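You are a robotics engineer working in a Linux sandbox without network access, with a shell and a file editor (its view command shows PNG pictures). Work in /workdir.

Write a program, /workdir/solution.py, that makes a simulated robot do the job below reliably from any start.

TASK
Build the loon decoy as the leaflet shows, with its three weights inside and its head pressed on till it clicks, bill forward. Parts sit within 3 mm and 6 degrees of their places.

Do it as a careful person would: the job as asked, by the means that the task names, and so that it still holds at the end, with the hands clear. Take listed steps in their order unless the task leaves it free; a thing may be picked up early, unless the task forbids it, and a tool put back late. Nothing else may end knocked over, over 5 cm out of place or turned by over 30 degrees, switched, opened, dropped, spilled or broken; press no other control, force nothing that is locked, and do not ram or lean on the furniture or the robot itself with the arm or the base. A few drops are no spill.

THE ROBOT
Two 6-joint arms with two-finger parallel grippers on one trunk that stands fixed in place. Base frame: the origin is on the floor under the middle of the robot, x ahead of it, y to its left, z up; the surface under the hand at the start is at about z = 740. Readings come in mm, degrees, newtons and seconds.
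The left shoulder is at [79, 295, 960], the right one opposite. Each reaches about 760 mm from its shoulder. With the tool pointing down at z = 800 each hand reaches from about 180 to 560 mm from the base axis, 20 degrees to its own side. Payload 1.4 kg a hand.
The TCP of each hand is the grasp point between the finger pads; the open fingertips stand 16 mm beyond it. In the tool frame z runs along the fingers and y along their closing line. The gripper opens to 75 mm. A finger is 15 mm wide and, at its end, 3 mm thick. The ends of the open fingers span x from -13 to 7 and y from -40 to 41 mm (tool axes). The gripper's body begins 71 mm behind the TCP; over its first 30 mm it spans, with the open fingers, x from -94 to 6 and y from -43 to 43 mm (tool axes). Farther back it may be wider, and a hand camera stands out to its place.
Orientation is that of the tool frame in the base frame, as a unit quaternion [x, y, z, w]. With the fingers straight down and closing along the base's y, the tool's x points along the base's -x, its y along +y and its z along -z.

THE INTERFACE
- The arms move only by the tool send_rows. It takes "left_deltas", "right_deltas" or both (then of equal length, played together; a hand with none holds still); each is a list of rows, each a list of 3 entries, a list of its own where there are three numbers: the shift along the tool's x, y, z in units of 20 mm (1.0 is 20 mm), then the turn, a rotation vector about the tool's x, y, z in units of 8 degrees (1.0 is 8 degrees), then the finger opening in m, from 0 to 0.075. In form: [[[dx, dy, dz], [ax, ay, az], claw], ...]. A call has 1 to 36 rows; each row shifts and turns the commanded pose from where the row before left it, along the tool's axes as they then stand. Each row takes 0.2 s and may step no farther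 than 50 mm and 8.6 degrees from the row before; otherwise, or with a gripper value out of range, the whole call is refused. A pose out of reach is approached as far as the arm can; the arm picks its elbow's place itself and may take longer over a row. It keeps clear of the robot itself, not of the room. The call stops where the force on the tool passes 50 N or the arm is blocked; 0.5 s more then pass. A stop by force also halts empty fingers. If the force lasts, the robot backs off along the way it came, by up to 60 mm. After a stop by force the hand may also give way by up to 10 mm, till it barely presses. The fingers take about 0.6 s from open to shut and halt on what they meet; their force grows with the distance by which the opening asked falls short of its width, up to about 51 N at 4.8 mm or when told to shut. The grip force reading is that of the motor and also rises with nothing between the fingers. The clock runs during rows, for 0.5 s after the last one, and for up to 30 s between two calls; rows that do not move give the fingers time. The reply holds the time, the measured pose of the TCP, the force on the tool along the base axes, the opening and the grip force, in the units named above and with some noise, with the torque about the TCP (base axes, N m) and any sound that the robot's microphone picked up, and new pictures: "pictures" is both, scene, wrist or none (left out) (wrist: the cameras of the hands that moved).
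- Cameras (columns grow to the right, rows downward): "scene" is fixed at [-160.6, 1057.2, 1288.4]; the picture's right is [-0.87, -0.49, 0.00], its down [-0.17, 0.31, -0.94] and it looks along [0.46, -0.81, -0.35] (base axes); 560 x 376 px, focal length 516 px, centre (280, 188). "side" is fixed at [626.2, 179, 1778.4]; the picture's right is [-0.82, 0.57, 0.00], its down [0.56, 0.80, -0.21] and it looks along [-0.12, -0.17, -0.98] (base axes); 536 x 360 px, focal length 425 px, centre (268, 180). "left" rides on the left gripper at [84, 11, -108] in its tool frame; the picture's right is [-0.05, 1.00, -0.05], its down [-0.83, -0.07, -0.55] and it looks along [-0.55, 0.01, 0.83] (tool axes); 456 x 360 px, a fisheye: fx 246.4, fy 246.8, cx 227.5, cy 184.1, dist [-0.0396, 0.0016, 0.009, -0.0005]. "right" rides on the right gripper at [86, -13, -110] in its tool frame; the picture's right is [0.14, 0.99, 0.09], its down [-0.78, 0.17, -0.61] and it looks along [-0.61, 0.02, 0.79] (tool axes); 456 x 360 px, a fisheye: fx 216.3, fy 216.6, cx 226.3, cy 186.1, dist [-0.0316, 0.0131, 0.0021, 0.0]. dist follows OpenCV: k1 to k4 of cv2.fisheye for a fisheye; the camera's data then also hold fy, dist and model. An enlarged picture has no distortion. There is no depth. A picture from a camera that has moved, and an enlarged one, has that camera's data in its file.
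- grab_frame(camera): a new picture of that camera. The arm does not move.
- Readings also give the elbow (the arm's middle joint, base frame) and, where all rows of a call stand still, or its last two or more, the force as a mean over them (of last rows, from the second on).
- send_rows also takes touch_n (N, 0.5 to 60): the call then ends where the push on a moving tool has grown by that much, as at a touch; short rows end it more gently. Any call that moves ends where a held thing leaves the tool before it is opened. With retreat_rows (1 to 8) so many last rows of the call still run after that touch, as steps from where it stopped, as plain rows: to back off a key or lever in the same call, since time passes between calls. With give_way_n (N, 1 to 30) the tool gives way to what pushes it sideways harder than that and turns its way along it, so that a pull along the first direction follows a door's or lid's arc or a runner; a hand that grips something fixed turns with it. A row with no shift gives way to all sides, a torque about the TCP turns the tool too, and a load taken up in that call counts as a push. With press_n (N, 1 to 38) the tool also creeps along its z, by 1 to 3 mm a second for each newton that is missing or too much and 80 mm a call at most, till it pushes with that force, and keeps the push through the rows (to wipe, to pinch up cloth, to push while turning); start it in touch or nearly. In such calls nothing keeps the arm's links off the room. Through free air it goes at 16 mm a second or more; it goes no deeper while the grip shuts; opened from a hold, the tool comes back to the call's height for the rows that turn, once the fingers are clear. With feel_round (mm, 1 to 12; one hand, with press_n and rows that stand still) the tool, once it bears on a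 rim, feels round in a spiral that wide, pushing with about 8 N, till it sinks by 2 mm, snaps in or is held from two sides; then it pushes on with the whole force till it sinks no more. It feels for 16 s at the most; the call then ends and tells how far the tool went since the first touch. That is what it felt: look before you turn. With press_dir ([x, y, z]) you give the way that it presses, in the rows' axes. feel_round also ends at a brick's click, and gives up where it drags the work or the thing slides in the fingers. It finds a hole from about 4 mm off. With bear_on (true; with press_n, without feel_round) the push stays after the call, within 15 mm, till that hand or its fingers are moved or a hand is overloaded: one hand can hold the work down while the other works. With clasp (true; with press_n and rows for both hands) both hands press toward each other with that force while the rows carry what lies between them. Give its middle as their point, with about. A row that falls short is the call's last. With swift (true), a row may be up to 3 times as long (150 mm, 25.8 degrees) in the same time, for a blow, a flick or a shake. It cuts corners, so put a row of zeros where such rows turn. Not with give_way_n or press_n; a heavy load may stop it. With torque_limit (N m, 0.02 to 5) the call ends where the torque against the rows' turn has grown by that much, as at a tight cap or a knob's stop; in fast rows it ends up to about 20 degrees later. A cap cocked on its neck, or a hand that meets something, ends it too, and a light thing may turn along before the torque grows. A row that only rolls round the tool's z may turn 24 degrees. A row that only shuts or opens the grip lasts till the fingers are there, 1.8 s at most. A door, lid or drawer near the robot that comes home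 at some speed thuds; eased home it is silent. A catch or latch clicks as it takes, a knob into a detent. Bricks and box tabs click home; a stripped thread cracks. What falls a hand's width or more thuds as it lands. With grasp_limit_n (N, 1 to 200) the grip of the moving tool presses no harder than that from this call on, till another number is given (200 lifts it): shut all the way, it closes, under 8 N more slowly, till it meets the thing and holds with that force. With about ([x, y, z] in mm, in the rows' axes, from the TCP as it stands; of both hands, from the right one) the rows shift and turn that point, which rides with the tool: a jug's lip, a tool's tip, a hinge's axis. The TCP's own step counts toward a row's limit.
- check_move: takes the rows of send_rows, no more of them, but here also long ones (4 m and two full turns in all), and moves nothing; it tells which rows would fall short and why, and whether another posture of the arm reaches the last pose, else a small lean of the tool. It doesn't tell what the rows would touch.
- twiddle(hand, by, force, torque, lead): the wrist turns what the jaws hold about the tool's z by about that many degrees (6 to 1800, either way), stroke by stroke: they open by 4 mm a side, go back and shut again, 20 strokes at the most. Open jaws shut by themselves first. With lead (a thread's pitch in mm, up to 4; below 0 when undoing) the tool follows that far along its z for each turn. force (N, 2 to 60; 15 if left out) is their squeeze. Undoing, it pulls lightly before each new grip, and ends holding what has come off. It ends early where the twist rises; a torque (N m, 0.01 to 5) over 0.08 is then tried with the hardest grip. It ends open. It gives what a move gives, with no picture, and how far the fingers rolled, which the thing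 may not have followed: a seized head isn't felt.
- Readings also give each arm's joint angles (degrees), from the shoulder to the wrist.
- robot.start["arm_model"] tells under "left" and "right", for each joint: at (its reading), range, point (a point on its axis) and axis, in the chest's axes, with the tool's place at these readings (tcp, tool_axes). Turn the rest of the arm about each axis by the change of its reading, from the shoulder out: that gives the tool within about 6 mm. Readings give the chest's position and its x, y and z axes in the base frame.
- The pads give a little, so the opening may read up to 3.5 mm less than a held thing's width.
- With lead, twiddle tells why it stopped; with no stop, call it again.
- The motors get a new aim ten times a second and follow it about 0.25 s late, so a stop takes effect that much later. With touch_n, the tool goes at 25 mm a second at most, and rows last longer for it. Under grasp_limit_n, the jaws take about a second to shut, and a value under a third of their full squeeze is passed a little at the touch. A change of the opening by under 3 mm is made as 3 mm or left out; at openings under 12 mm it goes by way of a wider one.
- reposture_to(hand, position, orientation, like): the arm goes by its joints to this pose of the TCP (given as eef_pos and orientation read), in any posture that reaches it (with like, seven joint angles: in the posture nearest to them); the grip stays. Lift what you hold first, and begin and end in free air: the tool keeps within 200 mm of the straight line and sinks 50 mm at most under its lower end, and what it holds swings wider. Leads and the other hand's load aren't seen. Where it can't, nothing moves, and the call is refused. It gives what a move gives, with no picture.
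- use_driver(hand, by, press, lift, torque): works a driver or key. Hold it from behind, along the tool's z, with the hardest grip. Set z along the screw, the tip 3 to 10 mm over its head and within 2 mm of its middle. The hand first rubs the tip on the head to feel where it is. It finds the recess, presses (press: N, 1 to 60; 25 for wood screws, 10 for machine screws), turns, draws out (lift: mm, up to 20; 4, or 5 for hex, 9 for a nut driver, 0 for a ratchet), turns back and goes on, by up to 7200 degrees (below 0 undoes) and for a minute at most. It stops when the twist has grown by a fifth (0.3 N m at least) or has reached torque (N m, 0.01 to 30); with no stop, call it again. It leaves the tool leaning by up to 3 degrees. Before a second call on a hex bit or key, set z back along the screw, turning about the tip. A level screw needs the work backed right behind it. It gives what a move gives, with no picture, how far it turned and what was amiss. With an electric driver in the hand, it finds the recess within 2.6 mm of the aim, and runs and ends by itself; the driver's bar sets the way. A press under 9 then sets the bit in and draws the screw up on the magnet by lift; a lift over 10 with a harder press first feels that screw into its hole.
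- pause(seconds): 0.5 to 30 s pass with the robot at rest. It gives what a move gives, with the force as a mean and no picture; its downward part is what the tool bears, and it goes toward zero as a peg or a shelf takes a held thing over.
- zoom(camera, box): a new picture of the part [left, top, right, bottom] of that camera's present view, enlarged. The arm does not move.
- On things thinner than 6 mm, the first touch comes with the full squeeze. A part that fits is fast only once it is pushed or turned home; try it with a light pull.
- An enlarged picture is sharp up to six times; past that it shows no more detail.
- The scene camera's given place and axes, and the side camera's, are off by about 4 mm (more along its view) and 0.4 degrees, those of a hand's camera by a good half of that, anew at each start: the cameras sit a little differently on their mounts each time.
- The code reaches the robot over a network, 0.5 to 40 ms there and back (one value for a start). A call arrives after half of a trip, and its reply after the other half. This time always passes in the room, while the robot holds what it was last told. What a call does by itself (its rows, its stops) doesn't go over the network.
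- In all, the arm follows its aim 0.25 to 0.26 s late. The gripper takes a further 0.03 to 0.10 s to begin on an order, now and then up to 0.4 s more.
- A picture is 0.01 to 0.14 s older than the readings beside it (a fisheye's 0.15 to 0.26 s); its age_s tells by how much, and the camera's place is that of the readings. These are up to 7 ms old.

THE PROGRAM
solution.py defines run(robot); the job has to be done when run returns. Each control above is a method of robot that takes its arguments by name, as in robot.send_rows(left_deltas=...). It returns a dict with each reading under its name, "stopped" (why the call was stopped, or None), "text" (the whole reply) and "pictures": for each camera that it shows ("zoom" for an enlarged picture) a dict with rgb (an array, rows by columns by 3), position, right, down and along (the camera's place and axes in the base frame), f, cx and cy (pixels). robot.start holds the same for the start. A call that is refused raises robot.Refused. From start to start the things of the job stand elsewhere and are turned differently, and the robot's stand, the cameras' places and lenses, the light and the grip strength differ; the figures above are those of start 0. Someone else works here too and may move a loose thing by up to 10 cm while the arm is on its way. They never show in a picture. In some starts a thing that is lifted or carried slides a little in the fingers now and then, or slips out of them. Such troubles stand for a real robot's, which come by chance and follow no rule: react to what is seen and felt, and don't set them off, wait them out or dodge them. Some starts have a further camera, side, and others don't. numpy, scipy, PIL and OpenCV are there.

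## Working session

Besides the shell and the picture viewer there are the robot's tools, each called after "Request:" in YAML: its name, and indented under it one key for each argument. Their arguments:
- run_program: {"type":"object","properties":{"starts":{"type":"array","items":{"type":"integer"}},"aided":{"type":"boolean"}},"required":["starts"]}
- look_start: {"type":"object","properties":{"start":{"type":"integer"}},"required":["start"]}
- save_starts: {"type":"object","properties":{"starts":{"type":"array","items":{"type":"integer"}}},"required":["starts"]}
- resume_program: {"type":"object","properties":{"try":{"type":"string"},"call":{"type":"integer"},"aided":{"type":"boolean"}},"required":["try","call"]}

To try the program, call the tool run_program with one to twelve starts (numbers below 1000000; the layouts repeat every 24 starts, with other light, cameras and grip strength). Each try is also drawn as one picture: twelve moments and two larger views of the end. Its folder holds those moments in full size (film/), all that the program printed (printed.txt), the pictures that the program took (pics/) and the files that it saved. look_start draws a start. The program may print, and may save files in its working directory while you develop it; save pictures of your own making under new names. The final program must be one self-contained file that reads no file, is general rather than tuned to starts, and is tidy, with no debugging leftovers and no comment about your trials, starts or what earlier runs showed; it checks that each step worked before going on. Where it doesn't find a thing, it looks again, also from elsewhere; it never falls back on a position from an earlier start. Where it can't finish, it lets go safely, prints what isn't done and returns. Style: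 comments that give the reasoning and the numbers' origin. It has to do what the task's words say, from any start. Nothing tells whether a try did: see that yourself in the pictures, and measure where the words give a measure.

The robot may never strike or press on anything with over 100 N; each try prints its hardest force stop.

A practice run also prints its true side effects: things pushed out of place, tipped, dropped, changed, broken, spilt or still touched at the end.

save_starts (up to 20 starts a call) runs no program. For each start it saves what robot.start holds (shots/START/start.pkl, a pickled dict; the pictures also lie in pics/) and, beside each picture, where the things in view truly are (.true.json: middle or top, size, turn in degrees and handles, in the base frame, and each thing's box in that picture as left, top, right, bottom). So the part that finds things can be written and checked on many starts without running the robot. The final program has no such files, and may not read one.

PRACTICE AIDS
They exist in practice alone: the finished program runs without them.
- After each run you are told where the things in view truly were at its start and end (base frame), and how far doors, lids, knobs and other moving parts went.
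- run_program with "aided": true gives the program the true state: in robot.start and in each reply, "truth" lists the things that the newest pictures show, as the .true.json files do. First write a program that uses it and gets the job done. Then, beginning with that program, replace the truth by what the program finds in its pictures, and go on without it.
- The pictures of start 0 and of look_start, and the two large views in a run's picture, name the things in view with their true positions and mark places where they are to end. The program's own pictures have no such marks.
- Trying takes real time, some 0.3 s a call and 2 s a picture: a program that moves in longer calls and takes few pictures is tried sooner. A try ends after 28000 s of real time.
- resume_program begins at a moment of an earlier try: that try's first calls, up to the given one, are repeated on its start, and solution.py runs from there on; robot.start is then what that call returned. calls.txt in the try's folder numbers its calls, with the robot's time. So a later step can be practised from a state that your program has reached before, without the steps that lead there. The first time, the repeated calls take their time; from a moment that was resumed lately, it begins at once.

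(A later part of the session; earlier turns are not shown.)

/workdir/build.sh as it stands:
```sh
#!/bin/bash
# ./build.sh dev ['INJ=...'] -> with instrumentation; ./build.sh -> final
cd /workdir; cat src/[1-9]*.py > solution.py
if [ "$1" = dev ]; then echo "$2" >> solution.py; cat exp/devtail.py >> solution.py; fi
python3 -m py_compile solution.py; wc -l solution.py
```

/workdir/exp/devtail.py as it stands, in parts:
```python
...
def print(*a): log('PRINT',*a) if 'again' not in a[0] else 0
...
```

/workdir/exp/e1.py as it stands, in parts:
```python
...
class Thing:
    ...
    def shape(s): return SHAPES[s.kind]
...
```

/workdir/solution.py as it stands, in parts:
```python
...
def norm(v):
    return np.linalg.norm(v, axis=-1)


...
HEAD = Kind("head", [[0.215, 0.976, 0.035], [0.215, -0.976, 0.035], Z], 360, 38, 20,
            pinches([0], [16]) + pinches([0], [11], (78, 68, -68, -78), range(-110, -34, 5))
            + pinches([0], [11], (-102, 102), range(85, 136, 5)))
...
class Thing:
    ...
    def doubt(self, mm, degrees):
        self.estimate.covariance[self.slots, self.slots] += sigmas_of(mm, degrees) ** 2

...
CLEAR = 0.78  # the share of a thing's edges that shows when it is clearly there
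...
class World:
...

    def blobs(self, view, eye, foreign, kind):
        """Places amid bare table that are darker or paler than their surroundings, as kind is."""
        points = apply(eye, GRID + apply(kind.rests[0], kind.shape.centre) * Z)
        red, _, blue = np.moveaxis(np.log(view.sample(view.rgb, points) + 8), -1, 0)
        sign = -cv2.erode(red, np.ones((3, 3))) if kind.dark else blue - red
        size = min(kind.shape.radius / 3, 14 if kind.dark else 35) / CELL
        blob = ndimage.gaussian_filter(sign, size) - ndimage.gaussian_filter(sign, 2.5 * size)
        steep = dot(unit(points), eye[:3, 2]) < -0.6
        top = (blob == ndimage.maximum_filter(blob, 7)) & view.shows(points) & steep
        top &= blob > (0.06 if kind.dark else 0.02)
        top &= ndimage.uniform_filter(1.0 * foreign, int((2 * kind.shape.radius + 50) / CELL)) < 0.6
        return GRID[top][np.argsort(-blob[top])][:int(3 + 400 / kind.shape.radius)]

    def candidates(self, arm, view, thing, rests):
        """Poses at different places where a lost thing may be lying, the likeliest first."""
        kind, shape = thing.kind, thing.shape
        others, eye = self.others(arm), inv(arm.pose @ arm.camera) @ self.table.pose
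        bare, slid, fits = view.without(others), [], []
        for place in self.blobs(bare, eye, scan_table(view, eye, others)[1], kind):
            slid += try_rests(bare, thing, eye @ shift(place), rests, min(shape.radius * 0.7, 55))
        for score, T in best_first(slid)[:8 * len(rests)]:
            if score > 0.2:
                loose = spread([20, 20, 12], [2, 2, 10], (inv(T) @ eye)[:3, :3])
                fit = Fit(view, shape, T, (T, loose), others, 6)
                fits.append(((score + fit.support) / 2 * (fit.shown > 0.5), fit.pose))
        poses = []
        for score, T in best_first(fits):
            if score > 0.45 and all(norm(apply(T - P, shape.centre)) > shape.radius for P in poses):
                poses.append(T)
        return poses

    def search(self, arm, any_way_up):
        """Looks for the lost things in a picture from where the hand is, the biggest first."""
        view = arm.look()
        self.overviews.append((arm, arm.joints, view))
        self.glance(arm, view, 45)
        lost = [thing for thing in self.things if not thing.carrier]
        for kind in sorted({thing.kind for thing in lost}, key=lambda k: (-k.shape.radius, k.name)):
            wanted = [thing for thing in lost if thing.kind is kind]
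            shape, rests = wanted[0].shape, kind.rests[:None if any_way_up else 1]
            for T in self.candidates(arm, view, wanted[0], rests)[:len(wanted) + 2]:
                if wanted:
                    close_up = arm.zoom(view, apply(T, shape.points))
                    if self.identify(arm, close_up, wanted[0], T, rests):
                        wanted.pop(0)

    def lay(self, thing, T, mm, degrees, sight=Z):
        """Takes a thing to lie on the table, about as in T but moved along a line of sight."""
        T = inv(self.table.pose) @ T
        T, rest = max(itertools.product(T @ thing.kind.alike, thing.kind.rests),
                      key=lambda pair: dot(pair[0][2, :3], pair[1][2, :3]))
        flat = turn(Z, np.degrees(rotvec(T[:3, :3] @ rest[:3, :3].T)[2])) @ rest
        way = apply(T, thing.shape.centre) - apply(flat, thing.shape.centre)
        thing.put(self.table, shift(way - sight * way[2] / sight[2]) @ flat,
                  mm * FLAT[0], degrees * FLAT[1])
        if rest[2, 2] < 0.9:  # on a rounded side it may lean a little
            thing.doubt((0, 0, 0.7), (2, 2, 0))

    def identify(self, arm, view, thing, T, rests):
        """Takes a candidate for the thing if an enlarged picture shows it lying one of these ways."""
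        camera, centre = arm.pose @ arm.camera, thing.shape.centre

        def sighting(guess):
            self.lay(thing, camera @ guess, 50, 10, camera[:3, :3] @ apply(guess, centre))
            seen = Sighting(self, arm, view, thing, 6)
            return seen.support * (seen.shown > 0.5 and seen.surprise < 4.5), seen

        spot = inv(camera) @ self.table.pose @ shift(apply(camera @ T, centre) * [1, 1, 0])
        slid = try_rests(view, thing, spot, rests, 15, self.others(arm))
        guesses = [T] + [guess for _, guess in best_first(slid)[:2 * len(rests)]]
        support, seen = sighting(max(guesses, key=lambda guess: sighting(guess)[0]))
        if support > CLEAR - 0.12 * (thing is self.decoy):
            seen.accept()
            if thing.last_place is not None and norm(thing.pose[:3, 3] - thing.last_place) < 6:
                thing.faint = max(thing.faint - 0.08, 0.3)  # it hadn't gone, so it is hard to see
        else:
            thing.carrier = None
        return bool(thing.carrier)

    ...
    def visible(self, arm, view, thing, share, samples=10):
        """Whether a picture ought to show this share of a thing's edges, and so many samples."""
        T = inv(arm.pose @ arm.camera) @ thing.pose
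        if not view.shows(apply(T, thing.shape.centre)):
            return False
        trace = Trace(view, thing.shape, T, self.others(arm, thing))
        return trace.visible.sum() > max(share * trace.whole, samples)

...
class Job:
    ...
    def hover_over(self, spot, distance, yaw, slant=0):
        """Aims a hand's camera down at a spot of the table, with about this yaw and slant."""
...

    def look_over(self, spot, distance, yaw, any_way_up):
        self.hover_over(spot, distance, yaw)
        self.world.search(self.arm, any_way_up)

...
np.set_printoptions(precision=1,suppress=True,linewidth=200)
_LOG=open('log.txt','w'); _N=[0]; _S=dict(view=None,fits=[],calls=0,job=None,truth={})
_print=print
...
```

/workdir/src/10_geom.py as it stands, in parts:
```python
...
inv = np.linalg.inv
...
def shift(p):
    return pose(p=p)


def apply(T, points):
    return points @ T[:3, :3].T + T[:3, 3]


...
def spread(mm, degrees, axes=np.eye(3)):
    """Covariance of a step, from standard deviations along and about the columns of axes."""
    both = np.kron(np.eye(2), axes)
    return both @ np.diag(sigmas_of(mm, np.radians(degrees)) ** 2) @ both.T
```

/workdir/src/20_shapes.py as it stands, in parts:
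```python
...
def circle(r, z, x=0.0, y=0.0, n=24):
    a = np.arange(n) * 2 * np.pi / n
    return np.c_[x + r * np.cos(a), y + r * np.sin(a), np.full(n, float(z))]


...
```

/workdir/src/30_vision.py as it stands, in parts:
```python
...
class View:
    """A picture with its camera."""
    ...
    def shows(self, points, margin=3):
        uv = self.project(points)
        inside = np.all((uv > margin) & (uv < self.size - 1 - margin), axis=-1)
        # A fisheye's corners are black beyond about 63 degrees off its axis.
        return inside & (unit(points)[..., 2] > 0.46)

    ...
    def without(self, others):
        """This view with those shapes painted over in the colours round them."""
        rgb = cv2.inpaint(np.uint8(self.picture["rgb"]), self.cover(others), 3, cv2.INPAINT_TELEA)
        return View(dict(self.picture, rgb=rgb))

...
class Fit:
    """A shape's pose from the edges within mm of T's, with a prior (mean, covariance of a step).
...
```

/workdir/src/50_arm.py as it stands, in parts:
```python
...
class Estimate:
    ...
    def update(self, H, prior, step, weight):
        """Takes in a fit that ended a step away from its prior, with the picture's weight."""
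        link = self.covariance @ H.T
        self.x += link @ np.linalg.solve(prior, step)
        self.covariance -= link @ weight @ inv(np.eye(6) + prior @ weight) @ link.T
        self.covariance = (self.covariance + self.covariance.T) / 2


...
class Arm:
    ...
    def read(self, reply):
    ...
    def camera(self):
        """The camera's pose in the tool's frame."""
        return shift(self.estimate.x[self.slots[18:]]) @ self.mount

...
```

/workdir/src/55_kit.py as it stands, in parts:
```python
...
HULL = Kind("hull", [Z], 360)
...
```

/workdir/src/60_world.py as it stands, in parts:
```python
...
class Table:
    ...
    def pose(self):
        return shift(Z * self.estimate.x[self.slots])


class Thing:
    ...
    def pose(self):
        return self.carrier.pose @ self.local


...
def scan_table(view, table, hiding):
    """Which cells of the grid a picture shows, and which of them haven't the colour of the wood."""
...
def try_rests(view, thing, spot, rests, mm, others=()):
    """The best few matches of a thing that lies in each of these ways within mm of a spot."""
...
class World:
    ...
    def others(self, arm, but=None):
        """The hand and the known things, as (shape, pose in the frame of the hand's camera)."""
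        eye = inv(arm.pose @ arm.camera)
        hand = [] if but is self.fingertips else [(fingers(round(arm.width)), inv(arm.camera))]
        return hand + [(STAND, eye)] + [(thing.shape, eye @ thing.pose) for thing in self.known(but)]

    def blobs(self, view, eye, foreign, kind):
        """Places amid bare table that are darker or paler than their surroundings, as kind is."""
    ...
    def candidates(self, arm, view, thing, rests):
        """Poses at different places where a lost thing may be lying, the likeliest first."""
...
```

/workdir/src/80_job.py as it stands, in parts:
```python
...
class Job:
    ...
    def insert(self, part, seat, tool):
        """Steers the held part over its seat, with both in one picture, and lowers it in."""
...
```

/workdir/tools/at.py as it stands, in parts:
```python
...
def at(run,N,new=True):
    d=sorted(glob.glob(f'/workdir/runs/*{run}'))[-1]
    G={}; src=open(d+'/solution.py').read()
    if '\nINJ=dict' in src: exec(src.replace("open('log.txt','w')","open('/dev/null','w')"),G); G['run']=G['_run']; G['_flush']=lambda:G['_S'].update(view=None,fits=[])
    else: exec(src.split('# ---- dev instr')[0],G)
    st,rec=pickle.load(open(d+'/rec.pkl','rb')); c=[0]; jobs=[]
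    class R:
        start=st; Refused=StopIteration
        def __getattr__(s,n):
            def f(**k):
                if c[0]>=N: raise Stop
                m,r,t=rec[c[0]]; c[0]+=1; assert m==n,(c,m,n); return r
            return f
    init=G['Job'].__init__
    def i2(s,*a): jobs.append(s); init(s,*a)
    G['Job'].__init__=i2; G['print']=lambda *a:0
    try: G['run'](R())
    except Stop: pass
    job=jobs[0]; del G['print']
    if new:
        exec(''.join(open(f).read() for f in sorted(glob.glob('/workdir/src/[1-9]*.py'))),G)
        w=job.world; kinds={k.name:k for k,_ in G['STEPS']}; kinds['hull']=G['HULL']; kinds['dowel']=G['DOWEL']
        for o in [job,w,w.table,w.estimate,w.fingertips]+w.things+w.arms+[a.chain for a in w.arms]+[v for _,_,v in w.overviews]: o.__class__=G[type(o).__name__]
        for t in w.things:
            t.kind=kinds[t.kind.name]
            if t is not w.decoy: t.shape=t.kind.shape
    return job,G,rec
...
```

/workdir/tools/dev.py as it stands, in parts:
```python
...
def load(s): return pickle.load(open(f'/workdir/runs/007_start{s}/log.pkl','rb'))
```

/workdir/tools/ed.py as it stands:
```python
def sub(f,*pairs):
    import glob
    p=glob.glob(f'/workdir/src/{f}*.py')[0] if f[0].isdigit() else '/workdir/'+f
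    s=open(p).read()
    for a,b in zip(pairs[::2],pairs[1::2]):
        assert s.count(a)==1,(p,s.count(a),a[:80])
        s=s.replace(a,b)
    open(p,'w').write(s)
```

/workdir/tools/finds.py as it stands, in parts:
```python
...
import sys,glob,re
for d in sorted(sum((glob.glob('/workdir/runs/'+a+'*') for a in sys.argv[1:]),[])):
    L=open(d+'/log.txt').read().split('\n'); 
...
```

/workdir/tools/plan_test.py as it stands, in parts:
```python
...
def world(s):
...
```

View /workdir/v/a.png

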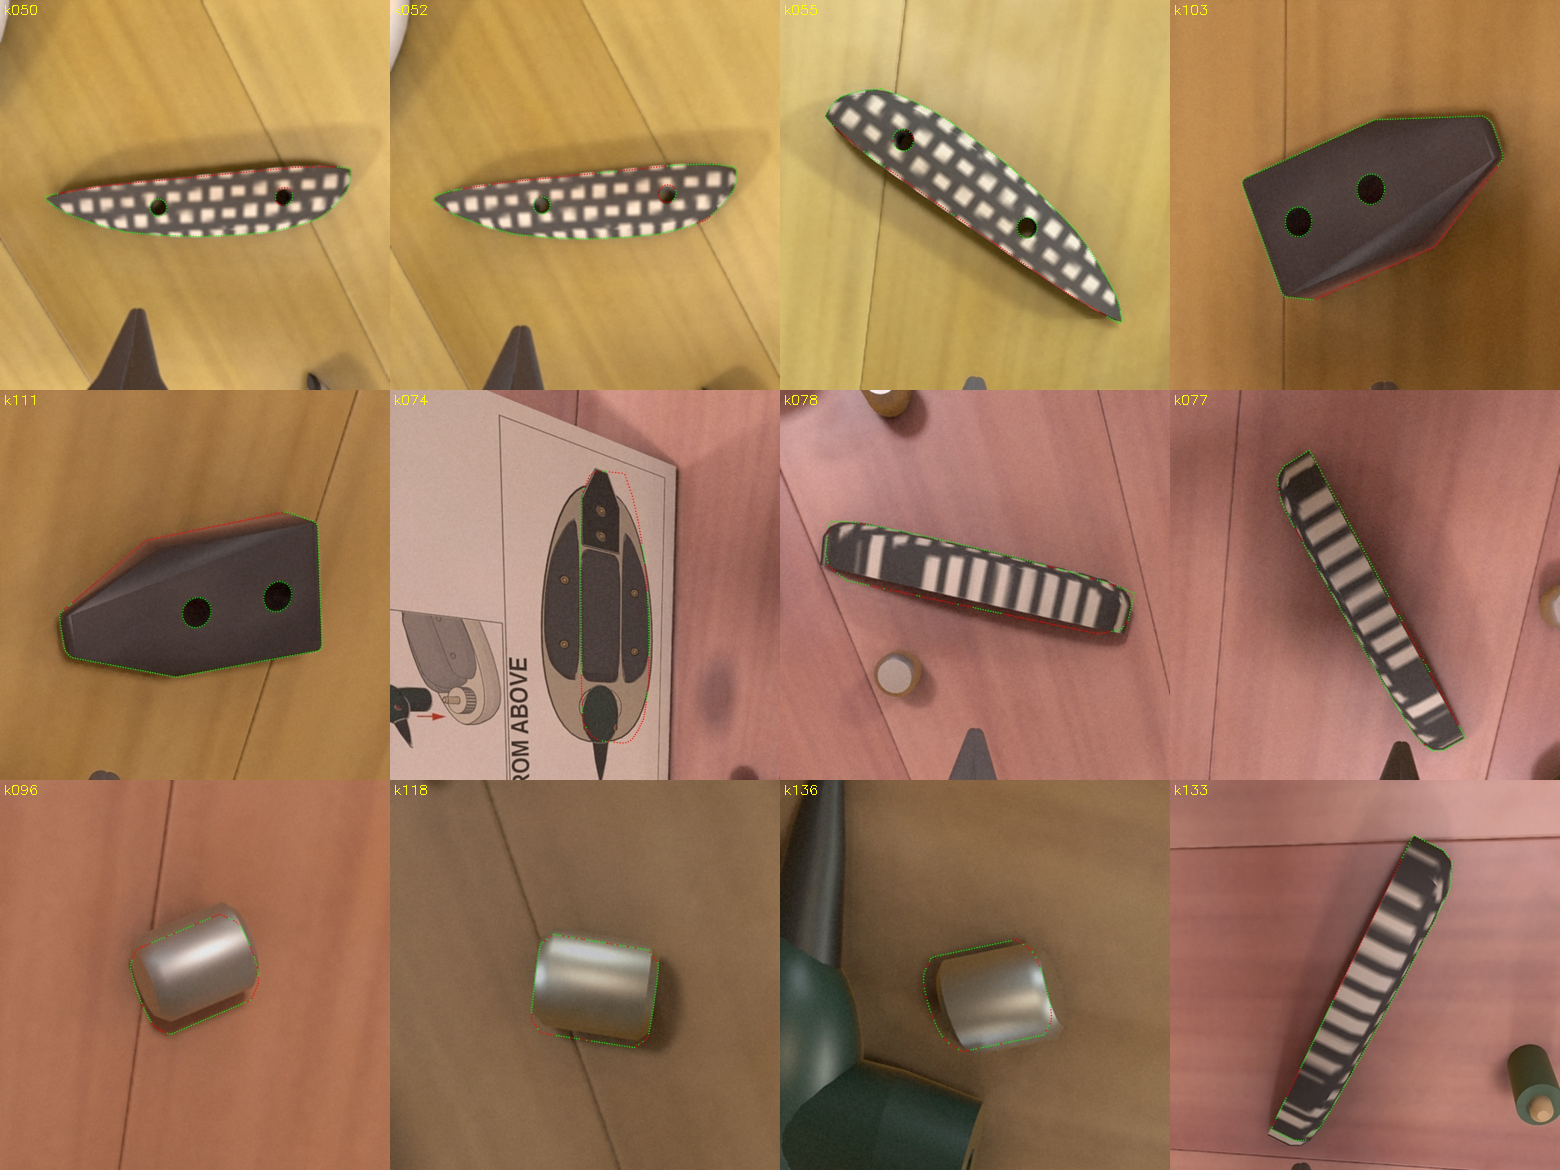

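```bash
cd /workdir && grep "k78 wing" runs/029_start8/log.txt | tail -1; grep "k40 wing" runs/028_start8/log.txt | tail -1; grep -h -B1 "FOUND wing.*tilt \(8[0-9]\|9[0-9]\)$" runs/02[6-9]*/log.txt | grep " k" | cut -c7-100 | head -12; sed -n '200,247p' src/30_vision.py; cat > /tmp/t3.py <<'EOF'
import sys; sys.path.insert(0,'/workdir/tools')
from at import *
import time
job,G,rec=at('023_start17',359); globals().update(G)
w=job.world; arm=job.arm; d=w.decoy; print(d.carrier,d.last_place)
for n,r,t in rec[359:392]:
    if n=='send_rows':
        for a in w.arms: a.read(r)
        for a in w.arms:
            if a.side in r['pictures']:
                view=View(r['pictures'][a.side]); others,eye=w.others(a),inv(a.pose@a.camera)@w.table.pose
                print(a.side,w.blobs(view.without(others),eye,scan_table(view,eye,others)[1],HULL)[:,:2].tolist(),[(a.pose@a.camera@T)[:3,3] for T in w.candidates(a,view,d,HULL.rests)])
EOF
OMP_NUM_THREADS=1 python3 /tmp/t3.py
```

```text
      k78 wing+ mm6 sup 0.63 sh 1.00 sur 3.4 [ 1.2 -0.7 -2.3] [-6.7  2.6 -1.5]
      k40 wing+ mm6 sup 0.78 sh 1.00 sur 1.4 [-1.4 -2.2 -1.4] [2.2 2.  1.8]
k57 wing- mm6 sup 0.96 sh 1.00 sur 1.1 [ 3.2 -2.7  0.6] [-0.1 -0.3 -0.5]
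k61 wing- mm6 sup 0.98 sh 1.00 sur 1.4 [ 2.9 -1.4 -0.2] [-1.   0.2 -2.3]
k66 wing- mm6 sup 0.91 sh 1.00 sur 1.1 [ 4.  -2.  -0.1] [ 1.3  0.1 -0.8]
k70 wing- mm6 sup 0.98 sh 1.00 sur 1.0 [-2.4 -2.2 -0.5] [ 0.8  0.  -0.7]
k74 wing- mm6 sup 0.84 sh 1.00 sur 1.1 [ 3.8 -2.3 -0.1] [ 0.8  0.1 -1. ]
k78 wing- mm6 sup 0.82 sh 1.00 sur 1.2 [-1.3 -2.3 -0. ] [-0.8 -1.6 -1. ]
k82 wing- mm6 sup 1.00 sh 1.00 sur 1.9 [-1.4  2.4  0.8] [ 1.9 -1.3 -2.1]
k86 wing- mm6 sup 0.98 sh 0.98 sur 1.2 [0.8 1.8 2.3] [ 0.6 -1.5 -1.4]
k90 wing- mm6 sup 0.84 sh 0.99 sur 2.3 [-1.2  4.5  4.8] [-1.5 -3.2  1.7]
k96 wing- mm6 sup 0.98 sh 1.00 sur 1.8 [-3.5  2.3  2.5] [ 0.  -3.8  2.8]
k100 wing- mm6 sup 0.88 sh 0.93 sur 1.7 [-2.2 -0.4  4.7] [-2.  -4.6 -2.5]
k61 wing+ mm6 sup 0.96 sh 1.00 sur 0.7 [-3.6 -0.2 -4. ] [-0.9 -4.4  0. ]


def peaks(offsets, response, count=4):
    """Places and heights of the highest local maxima of each row."""
    before, here, after = response[:, :-2], response[:, 1:-1], response[:, 2:]
    height = np.where((here > before) & (here >= after) & (here > 0), here, 0)
    place = offsets[1:-1] + 0.25 * np.clip(
        (after - before) / np.maximum(2 * here - before - after, 1e-6), -1, 1)
    best = np.argsort(-height, axis=1)[:, :count]
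    return np.take_along_axis(place, best, 1), np.take_along_axis(height, best, 1)


def slide(view, shape, guesses, mm, others=()):
    """Slides each guessed pose up to mm across the picture to where its edges match best.

    Returns (score, pose) pairs, best first. The picture is shrunk so that the search is coarse.
    """
    centre = apply(guesses[0], shape.centre)
    scale = view.scale(centre)
    shrink = 1.5 ** min(0, round(np.log(np.clip(28 / shape.radius, 0.42, 1.3) / scale) / 0.4))
    n = min(int(mm * scale * shrink) + 1, BORDER - 1)
    windows = sliding_window_view(view.slopes(shrink, int(10 * scale * shrink) | 1),
                                  (2 * n + 1, 2 * n + 1), axis=(1, 2))
    nearness = 1 - 0.05 * (np.mgrid[-n:n + 1, -n:n + 1] ** 2).sum(0) / n ** 2
    sideways = np.linalg.svd(centre[None])[2][1:]
    per_mm = view.project(centre + sideways) - view.project(centre)
    out = []
    for T in guesses:
        trace = Trace(view, shape, T, others, pixels=3 / shrink)
        score = np.zeros(nearness.shape)
        for tone in np.unique(trace.tone[trace.visible]):
            use = trace.visible & (trace.tone == tone)
            u, v = np.rint((trace.uv[use] + 0.5) * shrink - 0.5).astype(int).T + BORDER - n
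            dx, dy = windows[int(tone == CHECKED), v, u].transpose(1, 0, 3, 4, 2)
            nx, ny = trace.normal[use].T.astype(np.float32)[:, :, None, None, None]
            across, along = contrast(dx * nx + dy * ny, tone), contrast(dy * nx - dx * ny, tone)
            score += np.clip(across - np.abs(along), 0, 1).sum(0)
        score *= nearness / max(trace.visible.sum(), 0.4 * trace.whole)
        row, column = np.unravel_index(score.argmax(), score.shape)
        move = np.linalg.solve(per_mm.T, (np.array([column, row]) - n) / shrink) @ sideways
        out.append((score.max(), shift(move) @ T))
    return best_first(out)


def best_first(scored):
    return sorted(scored, key=lambda pair: -pair[0])


None [421.8 -29.1 740.4]Traceback (most recent call last):
  File "/tmp/t3.py", line 8, in <module>
    for a in w.arms: a.read(r)
                     ~~~~~~^^^
  File "<string>", line 684, in read
AttributeError: 'Arm' object has no attribute 'clicked'
```

```bash
cd /workdir && sed -i 's/^for n,r,t in rec\[359/for a in w.arms: a.clicked=False\nfor t in w.things: t.faint=.53\nd.shape.gaps=4\nfor n,r,t in rec[359/' /tmp/t3.py && OMP_NUM_THREADS=1 python3 /tmp/t3.py
```

```text
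None [421.8 -29.1 740.4]
right [[370.0, -55.0], [740.0, -165.0], [780.0, 115.0], [210.0, -325.0]] []
right [[460.0, -15.0], [355.0, -35.0]] []
right [[370.0, -55.0], [465.0, -10.0], [740.0, -160.0], [205.0, -325.0]] []
right [[360.0, -50.0], [470.0, -10.0], [740.0, -170.0], [200.0, -335.0]] []
right [[365.0, -55.0], [740.0, -175.0], [780.0, 95.0]] []
right [[525.0, -200.0], [655.0, -685.0]] []
right [[315.0, -245.0], [210.0, -575.0]] []
```

```bash
cd /workdir && cat > /tmp/t3.py <<'EOF'
import sys; sys.path.insert(0,'/workdir/tools')
from at import *
import time
job,G,rec=at('023_start17',359); globals().update(G)
w=job.world; arm=job.arm; d=w.decoy
for a in w.arms: a.clicked=False
for t in w.things: t.faint=.53
d.shape.gaps=4; ims=[]
for n,r,t in rec[359:392]:
    if n=='send_rows':
        for a in w.arms: a.read(r)
        for a in w.arms:
            if a.side in r['pictures'] and len(ims)<4:
                view=View(r['pictures'][a.side]); others,eye=w.others(a),inv(a.pose@a.camera)@w.table.pose
                bare=view.without(others)
                sl=try_rests(bare,d,eye@shift(d.last_place*[1,1,0]),HULL.rests,55)
                s,T=sl[0]; fit=Fit(view,d.shape,T,(T,spread([20,20,12],[2,2,10],(inv(T)@eye)[:3,:3])),others,6)
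                print([round(s,2) for s,_ in sl],fit.support,fit.shown,(a.pose@a.camera@fit.pose)[:3,3])
                im=cv2.resize(np.uint8(bare.rgb[:,:,::-1]),None,fx=2,fy=2)
                for p,o in zip(fit.trace.uv[fit.trace.visible],fit.found): cv2.circle(im,tuple((p*2).astype(int)),1,(0,255,0) if o>.5 else (0,0,255),-1)
                ims.append(im[80:560,200:760])
cv2.imwrite('/workdir/v/a.png',np.hstack(ims[:3]))
EOF
OMP_NUM_THREADS=1 python3 /tmp/t3.py
```

```text
[np.float64(0.29), np.float64(0.19), np.float64(0.18)] 0.8851180836880238 0.4029535864978903 [423.7 -29.7 739.5]
[np.float64(0.32), np.float64(0.27), np.float64(0.23)] 0.8348307837470569 0.3283582089552239 [424.1 -30.  739. ]
[np.float64(0.29), np.float64(0.21), np.float64(0.19)] 0.8108535556711751 0.4215885947046843 [423.8 -29.1 740. ]
[np.float64(0.31), np.float64(0.21), np.float64(0.2)] 0.8801072749331728 0.3872340425531915 [423.  -29.4 738.2]
```

View /workdir/v/a.png

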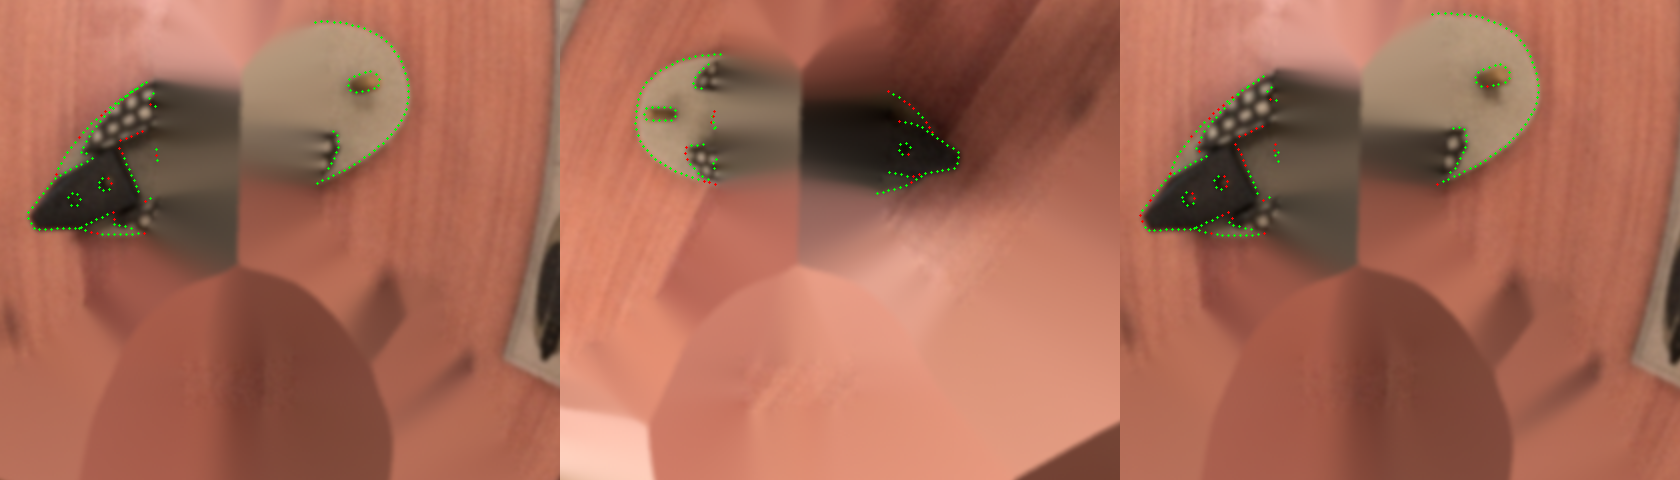

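```bash
cd /workdir && python3 - <<'EOF'
exec(open('tools/ed.py').read())
sub('60','''    def blobs(self, view, eye, foreign, kind):
        """Places amid bare table that are darker or paler than their surroundings, as kind is."""
''','''    def blobs(self, view, eye, foreign, thing):
        """Places amid bare table that are darker or paler than their surroundings, as thing is."""
        kind = thing.kind
''','''        size = min(kind.shape.radius / 3''','''        if thing.shape is not kind.shape:  # the decoy with parts on it is both
            sign = 0.3 * foreign
        size = min(kind.shape.radius / 3''','scan_table(view, eye, others)[1], kind):','scan_table(view, eye, others)[1], thing):',
'''        kind, shape = thing.kind, thing.shape
        others, eye =''','''        shape = thing.shape
        others, eye =''',
'''                    if self.identify(arm, close_up, wanted[0], T, rests):''','''                    if self.identify(arm, close_up, wanted[0], T, rests, enough):''',
'''            for T in self.candidates(arm, view, wanted[0], rests)[:len(wanted) + 2]:''',
'''            # A shadow may hide one side of a thing. Little else resembles the hull or a dark part.
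            enough = CLEAR - (0.13 if kind is HULL or again and kind.dark else 0.04 * again)
            for T in self.candidates(arm, view, wanted[0], rests)[:len(wanted) + 2]:''',
'def search(self, arm, any_way_up):','def search(self, arm, again):','None if any_way_up else 1','None if again else 1',
'''from where the hand is, the biggest first."""''','''from where the hand is, the biggest first.

        What is sought again may have fallen, and so may lie any way up.
        """''',
'def identify(self, arm, view, thing, T, rests):','def identify(self, arm, view, thing, T, rests, enough):',
'if support > CLEAR - 0.12 * (thing is self.decoy):','if support > enough:',
'thing.doubt((0, 0, 0.7), (2, 2, 0))','thing.doubt((0, 0, 0.7), (2, 2, 0) if thing.kind is HEAD else (3, 3, 0))')
sub('80','''    def look_over(self, spot, distance, yaw, any_way_up):
        self.hover_over(spot, distance, yaw)
        self.world.search(self.arm, any_way_up)''','''    def look_over(self, spot, distance, yaw, again):
        self.hover_over(spot, distance, yaw)
        self.world.search(self.arm, again)''')
EOF
cat > /tmp/t4.py <<'EOF'
import sys,glob,pickle,numpy as np
N={}; exec(''.join(open(f).read() for f in sorted(glob.glob('/workdir/src/[1-9]*.py'))),N)
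for run in sys.argv[1:]:
    d=glob.glob('/workdir/runs/'+run)[0]; G={}; exec(open(d+'/solution.py').read().replace("open('log.txt','w')","open('/dev/null','w')"),G); G['_flush']=lambda:G['_S'].update(view=None,fits=[])
    st,rec=pickle.load(open(d+'/rec.pkl','rb')); it=iter(rec)
    class R:
        start=st; Refused=KeyboardInterrupt
        def __getattr__(s,n): return lambda **k:next(it)[1]
    W=G['World']; old=W.search; out=[]
    def search(w,arm,a):
        old(w,arm,a); dec=w.decoy; view=w.overviews[-1][2]
        if dec.carrier and dec.shape.gaps and w.visible(arm,view,dec,.7) and np.linalg.norm((arm.pose@arm.camera-dec.pose)[:2,3])<260:
            P=dec.pose; dec.carrier=None; ok=lambda c:[i for i,T in enumerate(c) if np.linalg.norm((arm.pose@arm.camera@T-P)[:3,3])<12]
            a=ok(w.candidates(arm,view,dec,dec.kind.rests)); w.__class__=N['World']; b=ok(w.candidates(arm,view,dec,dec.kind.rests)); w.__class__=W; dec.carrier=w.table
            out.append((G['_S']['job'].done,a,b))
    W.search=search
    try: G['_run'](R())
    except BaseException as e: pass
    print(run,out,flush=True)
EOF
cd /tmp/sm; (OMP_NUM_THREADS=1 python3 /tmp/t4.py 028_start2 025_start3 024_start23 & OMP_NUM_THREADS=1 python3 /tmp/t4.py 028_start6 025_start21 025_start5; wait)
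```

```text
028_start6 [(3, [0], [0])]
028_start2 [(2, [0], [0]), (2, [0], [0])]
025_start21 []
025_start3 [(3, [0], [0]), (5, [0], [])]
024_start23 []
025_start5 [(5, [0], [])]
```

```bash
cd /workdir && python3 - <<'EOF'
exec(open('tools/ed.py').read())
sub('60','''    def blobs(self, view, eye, foreign, thing):
        """Places amid bare table that are darker or paler than their surroundings, as thing is."""
        kind = thing.kind
''','''    def blobs(self, view, eye, foreign, kind):
        """Places amid bare table that are darker or paler than their surroundings, as kind is."""
''','''        if thing.shape is not kind.shape:  # the decoy with parts on it is both
            sign = 0.3 * foreign
''','','''        for place in self.blobs(bare, eye, scan_table(view, eye, others)[1], thing):
''','''        places = list(self.blobs(bare, eye, scan_table(view, eye, others)[1], thing.kind))
        if shape is not thing.kind.shape:  # with parts on it, the decoy is neither dark nor pale
            around = thing.last_place * [1, 1, 0] + circle(60, 0, n=5)
            places += list(around[view.shows(apply(eye, around))])
        for place in places:
''')
s=open('/tmp/t4.py').read().replace("P=dec.pose; dec.carrier=None;","P=dec.pose; dec.carrier=None; keep=dec.last_place; dec.last_place=P[:3,3]+[-70,70,0];").replace("dec.carrier=w.table","dec.carrier=w.table; dec.last_place=keep").replace("w.__class__=N['World'];","w.__class__=N['World']; N['World'].blobs=lambda *a:[];")
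open('/tmp/t4.py','w').write(s)
EOF
cd /tmp/sm; (OMP_NUM_THREADS=1 python3 /tmp/t4.py 025_start3 & OMP_NUM_THREADS=1 python3 /tmp/t4.py 025_start5; wait); cd /workdir;  ./build.sh dev 'INJ=dict(drop={"wing+":1,"wing-":1,"weight":1,"tail":1},steps=[0,1,2,5],roll=(0,30),onto=True)'
```

```text
025_start5 [(5, [0], [0])]
025_start3 [(3, [0], [0]), (5, [0], [0])]
2018 solution.py
```

```bash
cd /workdir && ./build.sh dev && cd /tmp/sm && OMP_NUM_THREADS=1 python3 /workdir/tools/smoke.py 2>&1 | tail -4
```

```text
2018 solution.py
KeyError: 'right'

END done 0 [c146 cpu67] pics 99
CRASH
```

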